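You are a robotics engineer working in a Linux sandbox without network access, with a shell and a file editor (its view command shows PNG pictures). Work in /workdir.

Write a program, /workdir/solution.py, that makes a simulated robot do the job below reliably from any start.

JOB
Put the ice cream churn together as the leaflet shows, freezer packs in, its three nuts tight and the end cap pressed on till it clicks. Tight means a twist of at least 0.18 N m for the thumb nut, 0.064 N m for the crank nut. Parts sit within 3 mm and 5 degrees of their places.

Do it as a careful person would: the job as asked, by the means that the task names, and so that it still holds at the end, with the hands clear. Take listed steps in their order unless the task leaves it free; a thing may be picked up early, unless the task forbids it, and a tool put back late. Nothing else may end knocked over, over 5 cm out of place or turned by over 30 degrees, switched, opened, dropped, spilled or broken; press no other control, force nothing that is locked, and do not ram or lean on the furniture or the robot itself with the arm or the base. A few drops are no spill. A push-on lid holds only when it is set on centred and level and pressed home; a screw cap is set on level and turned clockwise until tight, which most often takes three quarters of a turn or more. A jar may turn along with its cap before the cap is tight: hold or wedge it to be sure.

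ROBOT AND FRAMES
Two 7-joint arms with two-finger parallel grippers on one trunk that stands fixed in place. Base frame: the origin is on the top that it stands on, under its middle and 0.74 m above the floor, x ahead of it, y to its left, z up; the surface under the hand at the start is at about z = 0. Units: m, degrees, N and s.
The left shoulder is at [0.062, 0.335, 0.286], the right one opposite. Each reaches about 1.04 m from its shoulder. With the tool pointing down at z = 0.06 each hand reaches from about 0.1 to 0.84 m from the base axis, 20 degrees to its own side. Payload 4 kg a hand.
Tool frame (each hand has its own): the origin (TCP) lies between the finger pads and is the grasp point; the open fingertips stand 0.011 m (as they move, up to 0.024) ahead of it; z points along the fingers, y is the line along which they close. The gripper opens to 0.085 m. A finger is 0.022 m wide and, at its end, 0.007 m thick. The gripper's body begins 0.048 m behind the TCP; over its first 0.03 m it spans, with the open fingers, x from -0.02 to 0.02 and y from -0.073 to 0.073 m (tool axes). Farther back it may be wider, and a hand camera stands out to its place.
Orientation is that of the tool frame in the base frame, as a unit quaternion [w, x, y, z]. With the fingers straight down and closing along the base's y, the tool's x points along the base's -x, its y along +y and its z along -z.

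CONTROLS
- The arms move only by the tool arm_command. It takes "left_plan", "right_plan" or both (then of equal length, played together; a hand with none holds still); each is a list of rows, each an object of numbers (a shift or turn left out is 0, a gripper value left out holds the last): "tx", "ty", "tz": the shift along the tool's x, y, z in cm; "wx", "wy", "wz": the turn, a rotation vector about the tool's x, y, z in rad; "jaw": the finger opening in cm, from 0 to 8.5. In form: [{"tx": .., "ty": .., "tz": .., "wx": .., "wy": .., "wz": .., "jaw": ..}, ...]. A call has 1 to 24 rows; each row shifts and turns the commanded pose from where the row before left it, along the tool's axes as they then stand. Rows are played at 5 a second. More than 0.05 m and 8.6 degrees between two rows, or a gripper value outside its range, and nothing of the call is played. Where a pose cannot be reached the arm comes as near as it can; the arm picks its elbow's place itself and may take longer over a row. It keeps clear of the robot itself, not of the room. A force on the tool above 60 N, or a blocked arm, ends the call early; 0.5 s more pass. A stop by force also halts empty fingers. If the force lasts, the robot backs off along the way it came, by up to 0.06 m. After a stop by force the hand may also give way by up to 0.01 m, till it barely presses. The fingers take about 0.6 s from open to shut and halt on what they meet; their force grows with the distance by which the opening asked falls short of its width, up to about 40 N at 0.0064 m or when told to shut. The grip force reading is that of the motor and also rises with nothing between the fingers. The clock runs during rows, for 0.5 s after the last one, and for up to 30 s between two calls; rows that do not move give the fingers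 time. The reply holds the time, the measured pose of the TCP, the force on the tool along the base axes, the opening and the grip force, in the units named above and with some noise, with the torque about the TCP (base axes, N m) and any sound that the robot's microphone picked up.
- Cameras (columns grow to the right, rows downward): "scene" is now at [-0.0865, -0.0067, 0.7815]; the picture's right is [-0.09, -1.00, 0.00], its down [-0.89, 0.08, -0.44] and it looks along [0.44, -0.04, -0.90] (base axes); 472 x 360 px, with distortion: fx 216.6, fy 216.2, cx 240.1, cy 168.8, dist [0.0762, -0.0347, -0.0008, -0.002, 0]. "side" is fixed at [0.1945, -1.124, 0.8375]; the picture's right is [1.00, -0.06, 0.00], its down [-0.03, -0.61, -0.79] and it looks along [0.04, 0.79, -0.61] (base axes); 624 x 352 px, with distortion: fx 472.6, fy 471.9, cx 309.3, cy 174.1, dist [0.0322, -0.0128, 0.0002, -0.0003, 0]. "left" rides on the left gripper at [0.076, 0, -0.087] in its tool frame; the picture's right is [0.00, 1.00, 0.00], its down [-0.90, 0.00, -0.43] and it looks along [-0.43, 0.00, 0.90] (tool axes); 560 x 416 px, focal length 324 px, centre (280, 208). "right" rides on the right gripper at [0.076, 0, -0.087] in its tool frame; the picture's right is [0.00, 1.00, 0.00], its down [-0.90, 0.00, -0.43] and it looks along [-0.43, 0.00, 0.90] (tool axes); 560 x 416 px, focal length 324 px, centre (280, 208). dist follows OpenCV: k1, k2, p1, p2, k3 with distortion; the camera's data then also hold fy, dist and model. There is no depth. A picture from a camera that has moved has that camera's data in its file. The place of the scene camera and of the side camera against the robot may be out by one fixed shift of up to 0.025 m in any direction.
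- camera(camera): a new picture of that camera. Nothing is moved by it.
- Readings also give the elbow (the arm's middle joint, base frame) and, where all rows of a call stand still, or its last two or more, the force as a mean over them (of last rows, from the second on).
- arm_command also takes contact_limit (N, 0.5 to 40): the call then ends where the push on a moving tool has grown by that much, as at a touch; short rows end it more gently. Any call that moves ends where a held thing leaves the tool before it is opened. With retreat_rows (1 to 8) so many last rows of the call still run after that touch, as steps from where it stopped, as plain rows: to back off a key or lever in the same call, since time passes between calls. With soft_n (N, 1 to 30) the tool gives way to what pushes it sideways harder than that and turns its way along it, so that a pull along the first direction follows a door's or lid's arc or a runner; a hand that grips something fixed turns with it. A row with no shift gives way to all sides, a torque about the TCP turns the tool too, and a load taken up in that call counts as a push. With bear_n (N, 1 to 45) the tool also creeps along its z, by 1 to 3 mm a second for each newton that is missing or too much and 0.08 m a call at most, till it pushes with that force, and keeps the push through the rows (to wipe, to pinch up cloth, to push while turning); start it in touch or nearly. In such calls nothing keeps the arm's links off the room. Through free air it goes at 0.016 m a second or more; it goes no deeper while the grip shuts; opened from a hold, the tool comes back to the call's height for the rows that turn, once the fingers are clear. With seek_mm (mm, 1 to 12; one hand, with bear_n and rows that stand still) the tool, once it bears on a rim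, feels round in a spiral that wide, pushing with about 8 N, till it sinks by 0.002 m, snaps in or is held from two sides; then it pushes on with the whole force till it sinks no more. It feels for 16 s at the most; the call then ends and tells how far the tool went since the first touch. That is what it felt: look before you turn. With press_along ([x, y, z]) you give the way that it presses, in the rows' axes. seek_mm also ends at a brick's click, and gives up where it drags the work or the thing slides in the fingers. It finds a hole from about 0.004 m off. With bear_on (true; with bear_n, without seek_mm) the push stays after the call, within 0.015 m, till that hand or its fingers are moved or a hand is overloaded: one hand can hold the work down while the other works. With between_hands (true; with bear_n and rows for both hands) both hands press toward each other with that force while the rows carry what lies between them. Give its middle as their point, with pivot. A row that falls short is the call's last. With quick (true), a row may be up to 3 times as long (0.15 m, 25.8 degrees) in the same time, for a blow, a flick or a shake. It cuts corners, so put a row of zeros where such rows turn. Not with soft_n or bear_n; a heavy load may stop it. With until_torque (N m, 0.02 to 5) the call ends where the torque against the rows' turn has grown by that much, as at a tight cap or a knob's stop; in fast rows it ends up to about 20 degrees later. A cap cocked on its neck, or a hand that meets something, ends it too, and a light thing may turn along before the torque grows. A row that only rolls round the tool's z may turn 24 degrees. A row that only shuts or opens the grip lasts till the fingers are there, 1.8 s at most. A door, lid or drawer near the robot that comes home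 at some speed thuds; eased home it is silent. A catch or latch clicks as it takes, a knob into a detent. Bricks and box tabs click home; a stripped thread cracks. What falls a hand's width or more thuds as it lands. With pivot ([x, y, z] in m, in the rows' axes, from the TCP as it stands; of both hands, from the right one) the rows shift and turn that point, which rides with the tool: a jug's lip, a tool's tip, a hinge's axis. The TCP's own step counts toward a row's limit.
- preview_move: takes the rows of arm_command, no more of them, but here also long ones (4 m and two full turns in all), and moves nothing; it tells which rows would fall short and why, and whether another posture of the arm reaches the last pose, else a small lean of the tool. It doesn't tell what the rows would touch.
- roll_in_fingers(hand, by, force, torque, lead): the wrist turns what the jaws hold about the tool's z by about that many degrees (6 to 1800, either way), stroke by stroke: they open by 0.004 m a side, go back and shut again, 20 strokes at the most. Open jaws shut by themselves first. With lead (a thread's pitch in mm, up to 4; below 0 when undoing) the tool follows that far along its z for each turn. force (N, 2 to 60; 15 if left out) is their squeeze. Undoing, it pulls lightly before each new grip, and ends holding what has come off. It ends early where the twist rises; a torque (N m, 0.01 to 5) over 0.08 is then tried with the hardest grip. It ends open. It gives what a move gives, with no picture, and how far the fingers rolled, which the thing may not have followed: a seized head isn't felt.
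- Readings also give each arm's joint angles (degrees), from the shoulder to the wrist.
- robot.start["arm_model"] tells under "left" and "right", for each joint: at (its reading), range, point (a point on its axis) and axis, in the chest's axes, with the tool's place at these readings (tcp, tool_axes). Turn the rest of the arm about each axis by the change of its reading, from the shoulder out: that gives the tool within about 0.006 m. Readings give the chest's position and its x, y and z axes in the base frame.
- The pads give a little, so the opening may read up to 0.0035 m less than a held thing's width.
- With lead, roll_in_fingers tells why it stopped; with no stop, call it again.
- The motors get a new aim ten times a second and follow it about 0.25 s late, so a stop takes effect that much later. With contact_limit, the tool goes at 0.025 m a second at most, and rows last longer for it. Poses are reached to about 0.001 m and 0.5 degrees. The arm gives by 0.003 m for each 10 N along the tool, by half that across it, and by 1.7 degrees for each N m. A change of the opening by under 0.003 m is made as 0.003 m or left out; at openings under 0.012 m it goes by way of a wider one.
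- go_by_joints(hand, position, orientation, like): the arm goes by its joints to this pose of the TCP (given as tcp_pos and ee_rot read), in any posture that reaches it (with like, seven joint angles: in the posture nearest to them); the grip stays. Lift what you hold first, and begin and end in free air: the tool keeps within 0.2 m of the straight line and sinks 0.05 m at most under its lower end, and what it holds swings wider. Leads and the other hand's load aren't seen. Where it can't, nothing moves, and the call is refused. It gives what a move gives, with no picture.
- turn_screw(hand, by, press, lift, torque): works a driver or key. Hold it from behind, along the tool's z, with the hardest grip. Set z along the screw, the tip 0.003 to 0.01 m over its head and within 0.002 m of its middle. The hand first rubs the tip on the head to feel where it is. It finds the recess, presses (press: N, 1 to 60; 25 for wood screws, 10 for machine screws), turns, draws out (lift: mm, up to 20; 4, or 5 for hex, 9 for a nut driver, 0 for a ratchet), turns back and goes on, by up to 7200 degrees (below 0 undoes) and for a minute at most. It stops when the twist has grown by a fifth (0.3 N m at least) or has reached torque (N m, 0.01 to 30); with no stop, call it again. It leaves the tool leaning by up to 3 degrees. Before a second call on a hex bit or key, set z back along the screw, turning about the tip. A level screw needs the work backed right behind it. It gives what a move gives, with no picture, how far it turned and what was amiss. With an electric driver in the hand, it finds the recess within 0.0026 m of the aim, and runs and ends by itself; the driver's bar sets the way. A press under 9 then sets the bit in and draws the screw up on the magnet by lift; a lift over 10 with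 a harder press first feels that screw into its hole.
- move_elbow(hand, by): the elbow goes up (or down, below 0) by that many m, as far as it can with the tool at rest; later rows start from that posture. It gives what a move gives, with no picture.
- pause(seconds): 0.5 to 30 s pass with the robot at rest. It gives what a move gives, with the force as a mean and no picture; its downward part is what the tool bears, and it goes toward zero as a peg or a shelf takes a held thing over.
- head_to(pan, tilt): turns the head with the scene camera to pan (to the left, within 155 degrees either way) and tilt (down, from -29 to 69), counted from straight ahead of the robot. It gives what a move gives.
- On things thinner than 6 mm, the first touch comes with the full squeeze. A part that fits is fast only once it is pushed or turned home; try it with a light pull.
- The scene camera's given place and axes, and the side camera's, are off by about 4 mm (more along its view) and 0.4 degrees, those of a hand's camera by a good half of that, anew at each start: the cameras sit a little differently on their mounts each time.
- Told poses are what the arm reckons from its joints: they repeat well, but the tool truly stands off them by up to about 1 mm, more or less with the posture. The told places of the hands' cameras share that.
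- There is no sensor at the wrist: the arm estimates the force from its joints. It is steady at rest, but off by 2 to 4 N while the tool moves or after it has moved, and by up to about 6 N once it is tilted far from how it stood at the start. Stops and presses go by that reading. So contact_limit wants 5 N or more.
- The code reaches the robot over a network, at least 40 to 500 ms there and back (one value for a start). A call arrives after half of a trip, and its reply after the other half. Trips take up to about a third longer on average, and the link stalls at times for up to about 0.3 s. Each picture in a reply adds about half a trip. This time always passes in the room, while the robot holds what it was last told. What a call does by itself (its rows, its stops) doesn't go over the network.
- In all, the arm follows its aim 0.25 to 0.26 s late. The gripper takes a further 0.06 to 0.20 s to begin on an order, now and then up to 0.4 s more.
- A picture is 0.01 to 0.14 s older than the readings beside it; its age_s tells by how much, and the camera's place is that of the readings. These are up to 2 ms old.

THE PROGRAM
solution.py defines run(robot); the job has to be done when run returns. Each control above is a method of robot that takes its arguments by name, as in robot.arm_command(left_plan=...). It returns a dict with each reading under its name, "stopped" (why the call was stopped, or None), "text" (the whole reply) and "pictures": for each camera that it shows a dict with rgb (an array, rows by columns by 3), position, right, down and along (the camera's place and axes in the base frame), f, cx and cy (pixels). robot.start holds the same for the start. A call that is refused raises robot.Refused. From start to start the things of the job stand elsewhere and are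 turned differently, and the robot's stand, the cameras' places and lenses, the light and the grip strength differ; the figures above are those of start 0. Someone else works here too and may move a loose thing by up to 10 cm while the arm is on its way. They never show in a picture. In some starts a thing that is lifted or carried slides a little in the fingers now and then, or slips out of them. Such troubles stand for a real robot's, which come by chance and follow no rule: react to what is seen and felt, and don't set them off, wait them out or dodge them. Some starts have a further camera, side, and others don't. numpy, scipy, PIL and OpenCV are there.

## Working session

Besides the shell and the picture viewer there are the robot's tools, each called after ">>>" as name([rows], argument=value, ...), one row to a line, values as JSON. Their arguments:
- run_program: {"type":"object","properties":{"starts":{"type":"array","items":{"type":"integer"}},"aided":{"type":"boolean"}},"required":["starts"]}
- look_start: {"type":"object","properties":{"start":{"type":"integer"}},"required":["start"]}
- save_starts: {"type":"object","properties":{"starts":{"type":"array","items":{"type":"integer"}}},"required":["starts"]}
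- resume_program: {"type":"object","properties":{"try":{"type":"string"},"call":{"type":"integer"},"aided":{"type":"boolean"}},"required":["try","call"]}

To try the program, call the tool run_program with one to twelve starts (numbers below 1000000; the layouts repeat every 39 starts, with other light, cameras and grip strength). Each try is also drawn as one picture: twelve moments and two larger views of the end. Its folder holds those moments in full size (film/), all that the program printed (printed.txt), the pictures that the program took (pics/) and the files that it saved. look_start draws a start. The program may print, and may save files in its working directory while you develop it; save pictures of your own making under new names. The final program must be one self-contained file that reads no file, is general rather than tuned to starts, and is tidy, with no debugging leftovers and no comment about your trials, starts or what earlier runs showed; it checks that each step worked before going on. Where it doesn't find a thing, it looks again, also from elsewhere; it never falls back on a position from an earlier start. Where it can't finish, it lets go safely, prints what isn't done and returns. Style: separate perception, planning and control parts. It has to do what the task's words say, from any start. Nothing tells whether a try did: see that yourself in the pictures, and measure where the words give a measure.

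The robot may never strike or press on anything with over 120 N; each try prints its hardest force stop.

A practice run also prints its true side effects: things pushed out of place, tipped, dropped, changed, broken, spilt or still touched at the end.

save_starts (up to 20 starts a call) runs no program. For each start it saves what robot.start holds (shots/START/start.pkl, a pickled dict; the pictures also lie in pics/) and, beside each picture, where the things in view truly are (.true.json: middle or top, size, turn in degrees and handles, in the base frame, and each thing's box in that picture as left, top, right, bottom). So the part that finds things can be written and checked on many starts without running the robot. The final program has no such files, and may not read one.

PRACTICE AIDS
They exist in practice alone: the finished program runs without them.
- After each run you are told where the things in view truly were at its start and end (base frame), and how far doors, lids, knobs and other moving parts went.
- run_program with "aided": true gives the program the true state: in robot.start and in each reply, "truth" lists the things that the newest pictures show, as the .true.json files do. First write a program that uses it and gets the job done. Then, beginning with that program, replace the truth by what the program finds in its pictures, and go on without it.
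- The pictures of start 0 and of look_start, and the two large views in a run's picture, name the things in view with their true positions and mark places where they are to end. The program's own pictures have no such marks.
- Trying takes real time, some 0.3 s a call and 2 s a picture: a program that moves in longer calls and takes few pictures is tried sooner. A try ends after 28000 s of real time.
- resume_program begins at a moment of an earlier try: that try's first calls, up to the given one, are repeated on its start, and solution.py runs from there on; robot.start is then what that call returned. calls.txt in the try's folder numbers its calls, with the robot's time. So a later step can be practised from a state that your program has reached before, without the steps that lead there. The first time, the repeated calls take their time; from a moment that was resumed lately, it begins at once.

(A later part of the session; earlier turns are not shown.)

```bash
cd /workdir; awk '/^== step 8/{exit} 1' runs/034_start242/log.txt | grep -E 'DROP|TROUBLE|found|GIVEN|plan' | grep -v 'let fall' | awk '/plan/{last=$0; next} {if(last!="" && /DROP|missed|stopped/)print last; last=""; print}' | cut -c1-130; echo ----; grep -E 'DROP|TROUBLE|found|GIVEN|plan|overl|force on the tool was' runs/034_start246/log.txt | grep -v 'let fall' | awk '/plan/{last=$0; next} {if(last!="" && /DROP|missed|stopped/)print last; last=""; print}' | cut -c1-170
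```

```text
  plan left [410.2 308.1 67.0] pitch 0 hold 3 cost 0.353 final 0.7s
  DROP can [416.6 149.4 277.4] tilt 0.33
  found v17 can [402.6 155.9 81.2] tilt 0.105 0.767
  plan left [463.4 158.9 101.0] pitch 0 hold 0 cost 0.262 final 0.5s
  DROP shaft [428.1 84.6 248.0] tilt 0.267
  found v26 shaft [427.2 43.2 58.6] tilt 52.9 0.553
  TROUBLE 116 v32 the shaft is not where it was
  found v64 shaft [422.4 17.0 70.4] tilt 41.2 0.451
  TROUBLE 213 v72 the shaft is not where it was
  found v104 shaft [418.2 -4.5 31.3] tilt 75.2 0.499
  TROUBLE 301 v108 the shaft is not where it was
  found v140 shaft [425.4 28.3 28.7] tilt 74.4 0.501
  TROUBLE 391 v146 the shaft is not where it was
  found v178 shaft [418.5 -2.0 59.8] tilt 56.1 0.46
  TROUBLE 472 v180 the shaft is not where it was
  found v184 shaft [439.6 43.4 55.8] tilt 52.5 0.626
  plan left [229.0 -291.3 22.0] pitch 0 hold 0 cost 0.711 final 0.2s
  TROUBLE 579 v200 the left hand missed its grip
  plan left [314.2 -338.5 22.0] pitch 10 hold 0 cost 1.6 final 0.2s
  DROP paddle [324.2 -251.1 172.0] tilt 0.404
  found v206 paddle [322.7 -249.4 22.0] tilt 2.01e-05 0.771
  plan right [79.2 190.1 11.0] pitch 0 hold 0 cost 0.304 final 0.4s
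  DROP lid [223.8 56.8 243.0] tilt 0.256
  found v214 lid [222.7 59.5 11.0] tilt 1.51e-05 0.936
  plan right [221.8 60.3 11.0] pitch 20 hold 0 cost 3.23 final 2.6s
  DROP lid [237.5 33.4 183.4] tilt 0.14
  found v219 lid [100.7 153.1 11.0] tilt 8.59e-05 0.928
  plan right [339.3 157.4 62.8] pitch 0 hold 0 cost 1.58 final 1.3s
  TROUBLE 692 v223 the right hand missed its grip
  plan right [279.1 159.0 62.8] pitch 0 hold 0 cost 1.57 final 1.5s
  DROP freezer pack [295.0 -10.9 293.1] tilt 0.18
  found v230 freezer pack [87.4 170.6 10.0] tilt 91.1 0.783
----
  plan left [473.3 359.0 101.0] pitch 0 hold 0 cost 0.341 final 0.3s
  DROP shaft [456.8 321.7 227.1] tilt 0.263
  found v22 shaft [437.7 419.1 15.0] tilt 92 0.875
  plan left [372.0 -130.9 22.0] pitch 0 hold 0 cost 0.746 final 0.3s
  DROP paddle [363.7 -76.2 153.1] tilt 0.0201
  found v31 paddle [356.7 -74.5 22.0] tilt 4.6e-05 0.859
  plan left [207.6 -97.9 22.0] pitch 0 hold 0 cost 0.696 final 0.2s
  DROP paddle [284.1 102.8 227.2] tilt 0.0265
  TROUBLE 222 v67 the paddle is nowhere to be seen
  GIVEN UP paddle
  plan right [480.9 -125.5 22.0] pitch 0 hold 0 cost 0.709 final 0.3s
  DROP paddle [387.0 39.2 221.7] tilt 0.244
  found v72 paddle [383.5 55.0 14.0] tilt 2.65e-05 0.824
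  plan left [288.3 463.1 19.0] pitch -10 hold 0 cost 1.31 final 0.5s
  DROP lid [315.2 323.7 198.0] tilt 0.284
  found v80 lid [461.9 304.1 20.1] tilt 16.3 0.852
  plan left [460.2 303.4 23.8] pitch -10 hold 0 cost 1.21 final 2.3s
  DROP lid [342.0 172.2 235.3] tilt 6.64
  TROUBLE 374 v114 the lid is nowhere to be seen
  GIVEN UP lid
  plan right [440.2 232.7 54.8] pitch 0 hold 0 cost 1.39 final 1.5s
  DROP freezer pack [463.3 181.1 134.5] tilt 0.256
  found v119 freezer pack [462.7 182.3 54.8] tilt 0.000317 0.706
  TROUBLE 424 v123 the freezer pack slipped out of the fingers
  found v127 freezer pack [412.7 357.3 62.8] tilt 0.000148 0.697
  plan left [411.4 356.9 62.8] pitch 0 hold 0 cost 1.61 final 1.0s
  DROP freezer pack [396.5 298.4 179.8] tilt 0.22
  found v132 freezer pack [414.2 193.1 26.6] tilt 90.3 0.757
  TROUBLE 462 v133 the freezer pack slipped out of the fingers
  found v136 freezer pack [293.0 353.7 62.8] tilt 0.000235 0.733
  TROUBLE 499 v140 the freezer pack does not go into its place
  TROUBLE 512 v142 the freezer pack slipped out of the fingers
  found v146 freezer pack [623.9 665.8 27.0] tilt 89.7 0.769
  TROUBLE 552 v150 the freezer pack does not go into its place
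  TROUBLE 566 v152 the freezer pack slipped out of the fingers
  GIVEN UP freezer pack
  plan left [623.3 665.1 27.1] pitch 90 hold 3 cost 8.32 to [539.2 585.8 26.5] tilt 90 3.6s
  DROP freezer pack [615.6 669.0 57.8] tilt 90.4
  found v157 freezer pack [611.6 666.8 26.9] tilt 89.7 0.766
  plan left [413.4 192.4 27.0] pitch -120 hold 5 cost 11.6 to [541.3 -305.4 26.5] tilt 90 17.0s
  DROP freezer pack [569.2 36.1 281.7] tilt 95.6
  found v171 freezer pack [392.5 227.2 10.0] tilt 91 0.789
  REFUSED go_by_joints it found no way there; nothing moved
  TROUBLE 696 v177 the left arm refused a move: it found no way there; nothing moved
  TROUBLE 701 v177 the freezer pack slipped out of the fingers
  TROUBLE 703 v177 the left arm was stopped: stopped (left hand): the force on the tool passed its limit at 68 N (the readings are from after the stop); the commanded pos
  found v189 freezer pack [536.3 554.1 10.3] tilt 90.4 0.818
  TROUBLE 747 v191 the freezer pack slipped out of the fingers
  found v195 freezer pack [570.0 608.9 10.1] tilt 90.1 0.805
  TROUBLE 806 v202 the freezer pack does not go into its place
  TROUBLE 843 v207 the freezer pack does not go into its place
  TROUBLE 880 v212 the freezer pack does not go into its place
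  GIVEN UP freezer pack
  TROUBLE 880 v212 carrier lost
```

```bash
cd /workdir; ls; ls src dev; wc -l src/*.py; cat build.sh; diff -rq src tmp/src_032
```

```text
__pycache__
build.sh
dev
log.txt
pics
runs
shots
solution.py
src
start0
tmp
dev:
ba.py
base0.py
c1.py
c2.py
c3.py
c4.py
c5.py
c6.py
c7.py
d1.py
data.py
e1.py
e2.py
e3.py
e4.py
e5.py
e6.py
ed.py
exp_torque.py
f1.py
f2.py
g1.py
g2.py
g3.py
g4.py
kin0.py
lg.sh
lib.py
m1.py
m2.py
m3.py
m4.py
m5.py
m6.py
mk2.sh
mkscenes.py
mock.py
mont.py
p1.py
padfit.py
pfit.py
restock.py
s1.py
skip.py
sl.py
t1.py
t2.py
t209.py
t209b.py
t209c.py
t3.py
t4.py
t5.py
t6.py
t7.py
t8.py
t_sl.py
tmp1.py
top.py
trace.py
util1.py
w2.py
w3.py
why.py
x_drop.py
x_play.py
x_ref.py

src:
00_head.py
10_geometry.py
20_shapes.py
25_parts.py
30_fit.py
35_mount.py
40_find.py
45_scene.py
50_kinematics.py
55_space.py
60_grasp.py
70_arm.py
75_worker.py
80_job.py
    18 src/00_head.py
   231 src/10_geometry.py
    58 src/20_shapes.py
   211 src/25_parts.py
   194 src/30_fit.py
    43 src/35_mount.py
   256 src/40_find.py
   286 src/45_scene.py
    74 src/50_kinematics.py
   194 src/55_space.py
   507 src/60_grasp.py
   183 src/70_arm.py
   286 src/75_worker.py
   389 src/80_job.py
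  2930 total
#!/bin/bash
cd /workdir; cat src/*.py "$@" > solution.py
Files src/25_parts.py and tmp/src_032/25_parts.py differ
Files src/40_find.py and tmp/src_032/40_find.py differ
Files src/45_scene.py and tmp/src_032/45_scene.py differ
Files src/55_space.py and tmp/src_032/55_space.py differ
Files src/60_grasp.py and tmp/src_032/60_grasp.py differ
Files src/75_worker.py and tmp/src_032/75_worker.py differ
```

```bash
cd /workdir; cat src/75_worker.py
```

```text
# ======================================================================================
# Control: looking, travelling, gripping and putting down
# ======================================================================================

# Where a hand's camera stands for a survey: x, y toward the arm's own side, and the pitch.
STATIONS = ((0.23, 0.10, 15), (0.42, 0.10, 20), (0.44, 0.33, 20), (0.28, 0.30, 5),
            (0.37, 0.53, 18), (0.17, 0.55, 8))
FURTHER_STATIONS = ((0.15, 0.02, 12), (0.33, -0.02, 15), (0.50, 0.22, 15), (0.33, 0.20, 5),
                    (0.47, 0.48, 15), (0.27, 0.46, 0), (0.28, 0.68, 15), (0.08, 0.60, 5))


class Worker:
    """Both arms at the table, with what they know of it."""

    def __init__(self, robot):
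        self.arms = [Arm(robot, side) for side in ("left", "right")]
        self.scene = Scene()
        self.planner = Planner(self.scene, self.arms)
        self.other = self.planner.other

    def look(self, arm):
        view = arm.look()
        view.tint = arm.camera.tint
        view.robot = [*MAST, *arm.hulls()[:2], *self.other(arm).hulls(),
                      *hulls_of(*gripper_bodies(view)[0])]
        if arm.load:
            view.robot += hulls_of(arm.load.thing.kind.shape, view.tool @ arm.load.in_hand)
        return view

    def cross(self, arm, target, least, most=Router.TOP):
        """Rise and swing over a target; returns False if that has to be planned anew."""
        route = self.planner.route(arm, target, least, most)
        if route is None:
            raise Trouble(f"the {arm.side} arm has no free way")
        start, stops = route
        rise = (arm.kinematics.forward(start)[2] - arm.kinematics.forward(arm.joints)[2])[2, 3]
        if rise > 0.002:
            arm.glide(top := raised(arm.pose, rise))
            if gap(arm.pose, top) > 0.01:
                return self.cross(arm, target, 0, 0)
        try:
            for planned, joints in zip([start, *stops], stops):
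                if abs(arm.joints - planned).max() > 25:
                    return False
                arm.swing_to(joints)
        except Refusal:
            return False
        return True

    def travel(self, arm, target):
        """Bring the tool to a pose in free air, over whatever is in the way."""
        if not any(self.cross(arm, target, least) for least in (0, 0.03, 0, 0)):
            raise Trouble(f"the {arm.side} arm finds no way")
        if gap(target, arm.pose) > 0.003:
            arm.glide(target)
        if gap(target, arm.pose) > 0.01:
            raise Trouble(f"the {arm.side} arm fell short")

    def park(self, arm):
        if gap(arm.pose, arm.parking) > 0.03:
            self.travel(arm, arm.parking)

    def view_from(self, arm, x, y, pitch, height=0.46):
        """A picture with the hand's camera over a point, or None if it cannot get there."""
        axes = pointing(bearing(np.array([x, y]) - arm.kinematics.shoulder[:2]), pitch)
        target = shift(*([x, y, height] - apply(axes, arm.camera.mount[:3, 3]))) @ axes
        if self.planner.route(arm, target) is None:
            return None
        self.travel(arm, target)
        if arm.opening < 0.08 and not arm.load:
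            arm.set_jaw(0.085)
        return self.look(arm)

    def survey(self, stations):
        """Pictures of the whole table from above, taken by one hand after the other."""
        views = []
        for arm in self.arms:
            self.park(self.other(arm))
            own = [view for x, y, pitch in stations[::arm.sign]
                   if (view := self.view_from(arm, x, y * arm.sign, pitch))]
            if arm.camera.tint is None:
                arm.camera.tint = table_tint(own)
            for view in own:
                view.tint = arm.camera.tint
            views += own
        return views

    def overlook(self, arm, point):
        """Pictures of the surroundings of a point, from above and from several sides."""
        views = []
        for angle in range(0, 360, 90):
            x, y, _ = point + 0.09 * heading_vector(angle)
            if view := self.view_from(arm, x, y, 18, 0.42):
                views.append(view)
        return views

    def take_stock(self):
        """Find the table and all things on it."""
        views = self.survey(STATIONS)
        self.scene.outline_table(views)
        self.scene.stock(views)
        if any(len(self.scene.all_of(kind)) < kind.count for kind in SEARCH_ORDER):
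            self.scene.stock(views + self.survey(FURTHER_STATIONS))

    def search(self, kind, arm=None, near=None):
        """Look for a missing thing: round a point if one is given, and then everywhere."""
        if arm and (views := self.overlook(arm, near)):
            thing = self.scene.find(kind, views, near, 0.25)
            if thing and thing.score >= Scene.SURE:
                return self.scene.admit(thing)
        views = []
        for stations, least in ((STATIONS, 0.6), (FURTHER_STATIONS, Scene.LIKELY)):
            views += self.survey(stations)
            thing = self.scene.find(kind, views)
            if thing and thing.score >= least:
                return self.scene.admit(thing)
        raise Trouble(f"the {kind.name} is nowhere to be seen")

    def side_view(self, arm, thing):
        """A picture of a thing from another direction than the hand now sees it."""
        space = self.planner.space(arm, posture=self.other(arm).joints)
        start = arm.pose
        for angle, axis in itertools.product((25, -25, 15, -15), "xy"):
            pivot = make_pose(start[:3, :3], thing.middle)
            pose = pivot @ turn(axis, angle) @ inverse(pivot) @ raised(start, 0.03)
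            path = [arm.kinematics.solve(blend(start, pose, share)) for share in (0.3, 0.6, 1)]
            if all(joints is not None for joints in path) and space.passable(
                    arm.kinematics, path, arm.opening, None, 0.012):
                arm.glide(pose)
                view = self.look(arm)
                arm.glide(start)
                return [view]
        return []

    def inspect(self, arm, thing):
        """Measure a thing from close by; one that is not there counts as lost."""
        views, before = [self.look(arm)], thing.pose
        seen = self.scene.update(thing, views)
        plain = tilt_of(thing.pose) < 1 and self.scene.is_level(
            thing.middle, np.hypot(*thing.kind.shape.high[:2]) + 0.004)
        steady = gap(before, thing.pose) < 1.5 * MM
        if not seen or not (plain or steady) or self.scene.in_rack(thing):
            views += self.side_view(arm, thing)
            thing.pose = before if tilt_of(before) > 10 else thing.pose
            seen = self.scene.update(thing, views)
        if not seen:
            self.scene.things.remove(thing)
            self.scene.ghosts.append(thing)
            arm.lost = thing
            raise Trouble(f"the {thing.kind.name} is not where it was")

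    def approach(self, things, seat):
        """Bring a hand over one of some things and check it from there; returns the transfer."""
        steady = 0
        for attempt in range(6):
            transfer = self.planner.transfer(things, seat)
            if transfer is None:
                raise Trouble(f"the {seat.kind.name} cannot be gripped where it lies")
            pick, arm, things = transfer.pick, transfer.pick.arm, [transfer.thing]
            step = step_of(inverse(arm.pose) @ pick.standoff)
            if attempt and np.linalg.norm(step[:3]) < 0.02 and np.linalg.norm(step[3:]) < 0.6:
                return transfer
            self.park(self.other(arm))
            if abs(arm.opening - pick.opening) > 0.02:
                arm.set_jaw(pick.opening)
            with self.on_trial(arm, pick.tool):
                self.travel(arm, pick.standoff)
            if steady == 2:
                return transfer
            before = transfer.thing.middle
            self.inspect(arm, transfer.thing)
            steady = (steady + 1) * (np.linalg.norm(transfer.thing.middle - before) < 3 * MM)
        raise Trouble(f"the {seat.kind.name} is hard to make out")

    @contextmanager
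    def on_trial(self, arm, tool):
        """A pose of the tool that leads to trouble is avoided afterwards."""
        try:
            yield
        except Trouble:
            if not arm.lost:
                self.planner.avoid(arm, tool)
            raise

    def close_on(self, pick):
        """Move in from the standoff and shut the fingers; backs out if the part is not met."""
        arm = pick.arm
        arm.glide(pick.standoff, jaw=pick.opening)
        if not arm.feel(pick.tool @ shift(z=-0.015)):
            arm.feel(pick.tool, 0.003)
        if gap(arm.pose, pick.tool) < 2.5 * MM:
            arm.set_jaw(0)
            if abs(arm.opening / MM + 0.4 - pick.hold.width) < 2.5:
                return
            arm.set_jaw(pick.opening)
        arm.glide(pick.standoff)
        raise Trouble(f"the {arm.side} hand missed its grip")

    def grip(self, thing, pick):
        """Take a thing into a hand; a missed one may have been moved and is looked at anew."""
        arm = pick.arm
        try:
            with self.on_trial(arm, pick.tool):
                self.close_on(pick)
        except Trouble:
            self.inspect(arm, thing)
            raise
        in_hand = inverse(arm.pose) @ pick.part
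        off_centre = apply(in_hand, np.array(pick.hold.point) * MM)[1]
        arm.load = Load(thing, pick.hold, shift(y=-off_centre) @ in_hand)
        self.scene.things.remove(thing)

    def check_load(self, arm, view):
        """Measure how a part sits in the hand; one that has swung far needs a new plan."""
        load = arm.load
        near = [thing.body for thing in self.scene.things if gap(thing.pose, view.tool) < 0.3]
        believed = view.tool @ load.in_hand
        fit = fit_in_hand(load.thing.kind, load.hold, believed, view, near)
        load.in_hand = inverse(view.tool) @ fit.pose
        if tilt_of(inverse(believed) @ fit.pose) > 20:
            raise Trouble(f"the {load.thing.kind.name} sits askew in the hand")
        return fit

    def let_go(self, arm, pose):
        """Open the fingers on a part that is then at a pose."""
        load, arm.load = arm.load, None
        load.thing.pose = pose
        self.scene.things.append(load.thing)
        arm.set_jaw((load.hold.width + 7) * MM)

    def put_down(self, arm, goal):
        """Set the part in a hand down on the table."""
        with self.on_trial(arm, goal @ inverse(arm.load.in_hand)):
            self.travel(arm, raised(goal, 0.04) @ inverse(arm.load.in_hand))
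        self.check_load(arm, self.look(arm))
        tool = goal @ inverse(arm.load.in_hand)
        if not arm.feel(raised(tool, 0.008)):
            arm.feel(raised(tool, -4 * MM), 0.002)
        if arm.pose[2, 3] - tool[2, 3] > 5 * MM:
            self.planner.avoid(arm, tool)
            raise Trouble("something is in the way on the table")
        shape = arm.load.thing.kind.shape
        top = apply(goal, shape.corners)[:, 2].max()
        self.let_go(arm, self.scene.settle(shape, goal))
        rise = self.planner.headroom(arm, top + 0.045 - arm.pose[2, 3])
        arm.glide(raised(arm.pose, max(rise, 0.05)))

    def push(self, transfer):
        """Slide a thing along the table with shut fingers; returns it as it is found afterwards."""
        thing, pick, arm = transfer.thing, transfer.pick, transfer.pick.arm
        arm.glide(pick.standoff, jaw=0)
        if arm.feel(pick.tool, 0.003) or arm.feel(transfer.goal @ inverse(pick.in_hand), 0.003):
            self.planner.avoid(arm, pick.tool)
        arm.glide(blend(arm.pose, pick.tool, 0.3))
        arm.feel(arm.pose @ shift(z=-STANDOFF))
        self.scene.things.remove(thing)
        return self.search(thing.kind, arm, transfer.goal[:3, 3])

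    def fetch(self, things, seat):
        """Take one of some things so that it can go to a seat; returns the arm and the goal."""
        for _ in range(5):
            transfer = self.approach(things, seat)
            if transfer.pick.hold is None:
                things = [self.push(transfer)]
                continue
            self.grip(transfer.thing, transfer.pick)
            if transfer.goals.final:
                return transfer.pick.arm, transfer.goal
            self.put_down(transfer.pick.arm, transfer.goal)
            things = [transfer.thing]
        raise Trouble(f"the {seat.kind.name} could not be stood up")

    def recover(self):
        """After trouble: put down what is held, and look for what was lost."""
        for arm in self.arms:
            if arm.load:
                goal = self.planner.spot_for_load(arm)
                if goal is None:
                    raise Trouble(f"there is no room for the {arm.load.thing.kind.name}")
                self.put_down(arm, goal)
            if arm.lost:
                lost, arm.lost = arm.lost, None
                arm.feel(raised(arm.pose, self.planner.headroom(arm, 0.08)))
                self.search(lost.kind, arm, lost.middle * [1, 1, 0])
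```

```bash
cd /workdir; cat src/80_job.py
```

```text
# ======================================================================================
# The job
# ======================================================================================

# The leaflet's steps in their order.
SEATS = (Seat(CAN, TUB, shift(z=FLOOR), 9, 140),
         Seat(SHAFT, CAN, shift(z=5), 13, 135),
         *(Seat(PADDLE, SHAFT, shift(z=z), 180 - z, 205 - z, SQUARE, drop=93 - z, aside=35)
           for z in (18, 46, 74)),
         Seat(LID, CAN, shift(z=112), 67, 95, aside=55),
         *(Seat(PACK, TUB, sleeve @ shift(z=FLOOR), 23, 160, ACROSS) for sleeve in SLEEVES),
         Seat(BRIDGE, TUB, shift(z=149.5), 47, 80, ALONG),
         *(Seat(THUMB_NUT, TUB, stud @ shift(z=157.3), 10.7, 50, twist=0.22) for stud in STUDS),
         Seat(BUSHING, BRIDGE, shift(z=-0.3), 48, 75, aside=20),
         Seat(CRANK, SHAFT, HUB, 30, 60, SQUARE, aside=20),
         Seat(GRIP, CRANK, CRANK_PIN @ shift(z=7.7), 56, 80, aside=20),
         Seat(CRANK_NUT, CRANK, shift(z=17.5), 12.5, 63, twist=0.09),
         Seat(CAP, CRANK, CRANK_PIN @ shift(z=54), 10, 45))

# How far the things that carry others can stand off their places: slide, lift, lean and spin.
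PLAY = {TUB: (3 * MM, 0.01 * MM, 0.01, 2), CAN: (1.5 * MM, 0.01 * MM, 0.01, 0.01),
        SHAFT: (1.5 * MM, 0.01 * MM, 0.01, 5), BRIDGE: (1.5 * MM, 0.01 * MM, 0.01, 2),
        CRANK: (1.2 * MM, 0.3 * MM, 1, 5)}


class Job(Worker):
    """The assembly of the churn."""

    def __init__(self, robot):
        super().__init__(robot)
        self.churn = []

    def built(self, kind):
        return next(thing for thing in self.churn if thing.kind is kind)

    def loose(self, kind):
        return [thing for thing in self.scene.all_of(kind) if thing not in self.churn]

    def prepared(self, seat):
        """A seat bound to its carrier, with the arms and the turns that can serve it."""
        seat = replace(seat, parent=self.built(seat.carrier))
        if seat.kind is SHAFT:
            costs = self.planner.crank_costs(seat.pose @ metres(HUB), seat.yaws)
            seat.yaws = tuple(min(costs, key=costs.get) + yaw for yaw in SQUARE)
        if seat.kind is CRANK:
            costs = self.planner.crank_costs(seat.pose, seat.yaws)
            seat.yaws = tuple(yaw for yaw in costs if costs[yaw] <= min(costs.values()) + 3)
        if seat.kind is CRANK_NUT:
            holds = [self.planner.steadying(arm, seat.parent.pose) for arm in self.arms]
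            best = cheapest(holds)
            seat.arms = tuple(arm for arm, hold in zip(self.arms, holds)
                              if hold and hold.cost < best.cost + 4)
        seat.arms = self.planner.finishers(seat)
        if not seat.arms:
            raise Trouble(f"the place of the {seat.kind.name} is out of reach")
        return seat

    def move_with(self, thing, pose):
        """Give a part of the churn a new pose; all that rides on it moves along."""
        motion = pose @ np.linalg.inv(thing.pose)
        riders = [part for part, seat in zip(self.churn[1:], SEATS)
                  if thing.kind is TUB or seat.carrier is thing.kind is CRANK]
        for part in [thing, *riders]:
            part.pose = motion @ part.pose

    def foreground(self, arm, view):
        """What may hide the churn in a view of a hand: its load and the other hand."""
        other = self.other(arm)
        bodies = [(gripper_shape(round(2 * other.opening / MM)), other.pose)]
        if arm.load:
            bodies.append((arm.load.thing.kind.shape, view.tool @ arm.load.in_hand))
        return bodies

    def refit(self, arm, view, thing, spread, pose=None):
        """Fit a part of the churn to a view of a hand, starting from its own or a given pose."""
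        blockers = [part.body for part in self.churn if part is not thing]
        return fit_shape(thing.kind.shape, thing.pose if pose is None else pose, [view], spread,
                         blockers + self.foreground(arm, view))

    def track(self, arm, view, thing):
        """Measure a part of the churn; returns whether it was seen. The crank may have swung."""
        spread = freedom(*PLAY[thing.kind])
        spread[:3, 3:] = np.cross(spread[3:, 3:].T, thing.middle - thing.pose[:3, 3]).T
        fit = self.refit(arm, view, thing, spread)
        if thing.kind is CRANK and fit.support < 0.55:
            fit = clearest(self.refit(arm, view, thing, spread, thing.pose @ turn("z", yaw))
                           for yaw in range(0, 360, 10))
        seen = fit.support > 0.55 and fit.count > 25
        if seen:
            self.move_with(thing, fit.pose)
        return seen

    def track_whole(self, arm, view):
        """Measure the churn as one body that may have been dragged; returns whether it was seen."""
        tub, whole = self.churn[0], Group([thing.body for thing in self.churn])
        fit = clearest(fit_shape(whole, shift(x, y) @ tub.pose, [view], 2 * freedom(*PLAY[TUB]),
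                                 self.foreground(arm, view))
                       for x, y in itertools.product(np.linspace(-0.024, 0.024, 5), repeat=2))
        seen = fit.support > 0.45 and fit.count > 50
        if seen:
            self.move_with(tub, fit.pose)
        return seen

    def track_churn(self, arm, view):
        """Measure the tub and the parts that carry others; returns those that were seen."""
        tub, *carriers = [thing for thing in self.churn if thing.kind in PLAY]
        seen = [tub] * (self.track(arm, view, tub) or self.track_whole(arm, view))
        return seen + [thing for thing in carriers if self.track(arm, view, thing)]

    def find_tub_again(self, arm):
        """The tub has been moved: look for it from above."""
        tub = self.churn[0]
        views = self.overlook(arm, tub.pose[:3, 3])
        known, self.scene.things = self.scene.things, [
            thing for thing in self.scene.things if thing not in self.churn]
        found = self.scene.find(TUB, views, tub.middle, 0.25)
        self.scene.things = known
        if found and found.score > Scene.SURE:
            flip = 180 * (found.pose[:3, 0] @ tub.pose[:3, 0] < 0)
            self.move_with(tub, found.pose @ turn("z", flip))

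    def hover(self, arm, seat, goal):
        """Bring the part in a hand over its seat, and measure both from there."""
        tool = raised(seat.nearest(goal), seat.goals.rise) @ inverse(arm.load.in_hand)
        spot = shift(*-seat.aside * MM * unit(tool[:3, 0] * [1, 1, 0])) @ tool
        if arm.kinematics.solve(spot) is None or self.planner.route(arm, spot) is None:
            spot = tool
        with self.on_trial(arm, raised(tool, -seat.goals.rise)):
            self.travel(arm, spot)
        view = self.look(arm)
        self.check_load(arm, view)
        return bool({self.churn[0], seat.parent} & set(self.track_churn(arm, view)))

    @staticmethod
    def over_seat(arm, seat, height):
        """The pose of the tool that holds its part at a height over the place of release."""
        return raised(seat.nearest(arm.part), height) @ inverse(arm.load.in_hand)

    @staticmethod
    def shortfall(arm, seat):
        return arm.part[2, 3] - seat.nearest(arm.part)[2, 3]

    def lower(self, arm, seat):
        """Lower the part in a hand till it touches; returns whether it got to where it should."""
        entry = (seat.entry - seat.drop) * MM
        stages = [(entry + 0.012, 0.005), (entry + 0.003, 0.003),
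                  (min(entry, 0.012) - 0.004, 0.004), (0 if seat.drop else -0.009, 0.002)]
        touched = any(arm.feel(self.over_seat(arm, seat, height), pace) for height, pace in stages
                      if height < self.shortfall(arm, seat))
        if seat.twist:
            return touched and self.shortfall(arm, seat) < 10 * MM
        beside = self.shortfall(arm, seat) < -7 * MM and not seat.drop
        return arm.heard_click or self.shortfall(arm, seat) < 2.5 * MM and not beside

    def insert(self, arm, seat, goal):
        """Bring the part in a hand into its seat; one that catches is measured anew and felt in."""
        for seek in (0, 0, 2) if seat.twist else (0, 3, 6):
            if not self.hover(arm, seat, goal):
                self.find_tub_again(arm)
                continue
            goal = seat.nearest(arm.part)
            arm.glide(self.over_seat(arm, seat, seat.goals.rise))
            if self.lower(arm, seat):
                return
            short = self.shortfall(arm, seat)
            if seat.kind is CRANK and 0 < short < 0.014:
                arm.rock(9)
            elif seek and short > 0:
                arm.press(9, seek_mm=seek)
            if self.shortfall(arm, seat) < short - 0.5 * MM and self.lower(arm, seat):
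                return
            arm.feel(raised(arm.pose, seat.goals.rise - self.shortfall(arm, seat)))
        raise Trouble(f"the {seat.kind.name} does not go into its place")

    def measure(self, arm, seat, thing, lift):
        """Fit a part that has been let go at its seat, or within about lift of its height."""
        view = self.look(arm)
        self.track_churn(arm, view)
        spread = freedom(1.5 * MM, lift, 2, 2 if thing.kind.turns else 0.01)
        fit = self.refit(arm, view, thing, spread, seat.place(thing.pose))
        absent = seat.fastened and colour_share(thing.kind, fit.pose, view) < 0.15
        return replace(fit, support=0) if absent or seat.height(fit.pose) < -5 * MM else fit

    def has_dropped_in(self, arm, seat):
        """Whether a part that has just slipped out of a hand has fallen into its seat."""
        thing = arm.lost
        if np.linalg.norm((thing.pose - seat.pose)[:2, 3]) > 0.008:
            return False
        arm.feel(raised(arm.pose, max(0.05 - seat.height(thing.pose), 0.02)))
        arm.set_jaw(0.05)
        fit = self.measure(arm, seat, thing, 4 * MM)
        if fit.support < 0.58 or seat.height(fit.pose) > (9.5 if seat.fastened else 3.5) * MM:
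            return False
        thing.pose, arm.lost = fit.pose, None
        self.scene.things.append(thing)
        return True

    @staticmethod
    def plumb(arm, point):
        """The hand's pose made upright and brought to a point."""
        return make_pose((levelled(arm.pose @ OVER) @ OVER)[:3, :3], point)

    def recentre(self, arm, seat, nut, height):
        """Set the open fingers round a nut again, which may have dragged the tub along."""
        hold = nut.kind.holds[0]
        if arm.opening < hold.width * MM:
            self.scene.things.remove(nut)
            arm.lost = nut
            if not self.has_dropped_in(arm, seat):
                raise Trouble(f"the {nut.kind.name} has fallen off")
        elif not self.track_whole(arm, self.look(arm)):
            return
        nut.pose = raised(seat.pose, height)
        tool = self.plumb(arm, nut.pose[:3, 3] + grasp_pose(hold, 0, 0)[2, 3] * UP)
        if arm.pose[2, 3] > tool[2, 3] + 0.015:
            arm.glide(raised(tool, 0.025), jaw=(hold.width + 12) * MM)
        arm.feel(tool)

    def screw(self, arm, seat, nut):
        """Turn a nut down its thread till it is tight; one that jams is backed off."""
        start, turned, jams = seat.height(nut.pose), 0, 0
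        for _ in range(12):
            rolled, tight = arm.roll(540, seat.twist)
            turned += rolled
            down = turned / 360 * THREAD > 0.8 * THREAD_LENGTH
            jams = (jams + 1) * (tight and not down)
            if jams == 2:
                turned, jams = max(turned + arm.roll(-400, 2 * seat.twist)[0], 0), 0
            self.recentre(arm, seat, nut, max(start - turned / 360 * THREAD, 0) * (not down))
            if tight and down:
                arm.roll(60, 1.35 * seat.twist)
                return
        raise Failure(f"the {nut.kind.name} does not get tight")

    @contextmanager
    def crank_held(self, arm):
        """The crank would turn along with its nut, so the other hand forks its grip."""
        for attempt in range(3):
            hold = self.planner.steadying(arm, self.built(CRANK).pose)
            if hold is None:
                raise Trouble("the crank cannot be held")
            try:
                with self.on_trial(hold.arm, hold.tool):
                    hold.arm.set_jaw(hold.opening)
                    self.travel(hold.arm, hold.standoff)
                    self.close_on(hold)
                break
            except Trouble:
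                if attempt == 2:
                    raise
        hold.arm.set_jaw(hold.arm.opening + 3.2 * MM)
        try:
            yield
        finally:
            hold.arm.set_jaw(hold.opening)
            hold.arm.glide(hold.standoff)

    def start_thread(self, arm, seat):
        """Make the nut in a hand take hold before the fingers first open."""
        before = arm.pose
        arm.twist_on()
        if self.shortfall(arm, seat) > 7 * MM:
            arm.feel(raised(arm.pose, 0.04))
            raise Trouble(f"the {seat.kind.name} does not take hold")
        self.let_go(arm, arm.part)
        arm.glide(raised(before, arm.pose[2, 3] - before[2, 3]))

    def tighten(self, arm, seat, nut):
        """Make a nut tight that has been set on its thread."""
        if arm.load:
            self.check_load(arm, self.look(arm))
            if max(tilt_of(arm.part), 180 - tilt_of(arm.pose)) > 6:
                arm.feel(raised(arm.pose, 0.04))
                raise Trouble(f"the {nut.kind.name} sits askew")
        with self.crank_held(arm) if seat.kind is CRANK_NUT else nullcontext():
            if arm.load:
                self.start_thread(arm, seat)
            else:
                self.recentre(arm, seat, nut, seat.height(nut.pose))
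            try:
                self.screw(arm, seat, nut)
            except Trouble as trouble:
                raise trouble if arm.lost else Failure(trouble)

    def snap_on(self, arm, seat, cap):
        """Press the cap onto its pin till it clicks: in the fingers first, then with their tips."""
        if arm.load:
            if not arm.heard_click:
                arm.press(20)
            self.let_go(arm, seat.pose)
        for force in (30, 45, 45):
            if arm.heard_click:
                return
            self.scene.things.remove(cap)
            arm.lost = cap
            if not self.has_dropped_in(arm, seat):
                raise Trouble("the end cap has fallen off")
            top = cap.pose[:3, 3] + (cap.kind.shape.high[2] + fingertip(0)) * UP
            arm.glide(self.plumb(arm, top + 0.02 * UP), jaw=0)
            arm.feel(self.plumb(arm, top - 0.008 * UP), 0.002)
            arm.press(force)
            arm.glide(raised(arm.pose, 0.02))
        if not arm.heard_click:
            raise Failure("the end cap does not click")

    def install(self, seat):
        """Fetch a part, fit it, fasten it, draw the hand back and look at the result."""
        if not self.loose(seat.kind):
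            self.search(seat.kind)
        arm, goal = self.fetch(self.loose(seat.kind), seat)
        thing, arm.heard_click = arm.load.thing, False
        try:
            self.insert(arm, seat, goal)
        except Trouble:
            if not (arm.lost and self.has_dropped_in(arm, seat)):
                raise
        if seat.twist:
            self.tighten(arm, seat, thing)
        elif seat.kind is CAP:
            self.snap_on(arm, seat, thing)
        elif arm.load:
            if seat.kind is LID:
                arm.press(20)
            self.let_go(arm, seat.place(arm.part))
        self.churn.append(thing)
        arm.glide(raised(arm.pose, 0.05))
        self.confirm(arm, seat, thing)

    def confirm(self, arm, seat, thing):
        """A part that stands off its seat counts as loose again, one that is not there as lost."""
        fit = self.measure(arm, seat, thing, 3 * MM)
        if fit.count <= 60:
            return
        if fit.support < 0.42 and not seat.drop:
            self.scene.things.remove(thing)
            arm.lost = self.churn.pop()
            raise Trouble(f"the {thing.kind.name} is not in its place")
        if fit.support > 0.65 and not seat.fastened and seat.height(fit.pose) > 4 * MM:
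            self.churn.pop().pose = fit.pose
            raise Trouble(f"the {thing.kind.name} is not down in its place")

    def persist(self, action, attempts):
        """Try an action, and after trouble put things in order and try again."""
        for attempt in range(attempts):
            try:
                self.recover()
                return action()
            except Trouble:
                if attempt == attempts - 1:
                    raise

    def begin(self):
        self.take_stock()
        if not self.scene.all_of(TUB):
            raise Trouble("the tub is nowhere to be seen")
        self.churn = self.scene.all_of(TUB)

    def install_next(self, count):
        """Fit the next part, unless the churn already has count parts."""
        if len(self.churn) < count:
            self.install(self.prepared(SEATS[len(self.churn) - 1]))

    def assemble(self):
        if not self.churn:
            self.persist(self.begin, 2)
        while len(self.churn) <= len(SEATS):
            self.persist(partial(self.install_next, len(self.churn) + 1), 8)

    def withdraw(self):
        """Put down what is held and take both hands away."""
        for arm in self.arms:
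            arm.lost = None
        for arm in self.arms:
            self.persist(lambda: self.park(arm), 3)


def run(robot):
    job = Job(robot)
    try:
        job.assemble()
    except Exception as trouble:
        undone = [seat.kind.name for seat in SEATS[max(len(job.churn) - 1, 0):]]
        print(f"Stopped, because {trouble}. Not fitted: {', '.join(undone)}.")
    try:
        job.withdraw()
    except Trouble as trouble:
        print(f"The hands are not clear, because {trouble}.")
```

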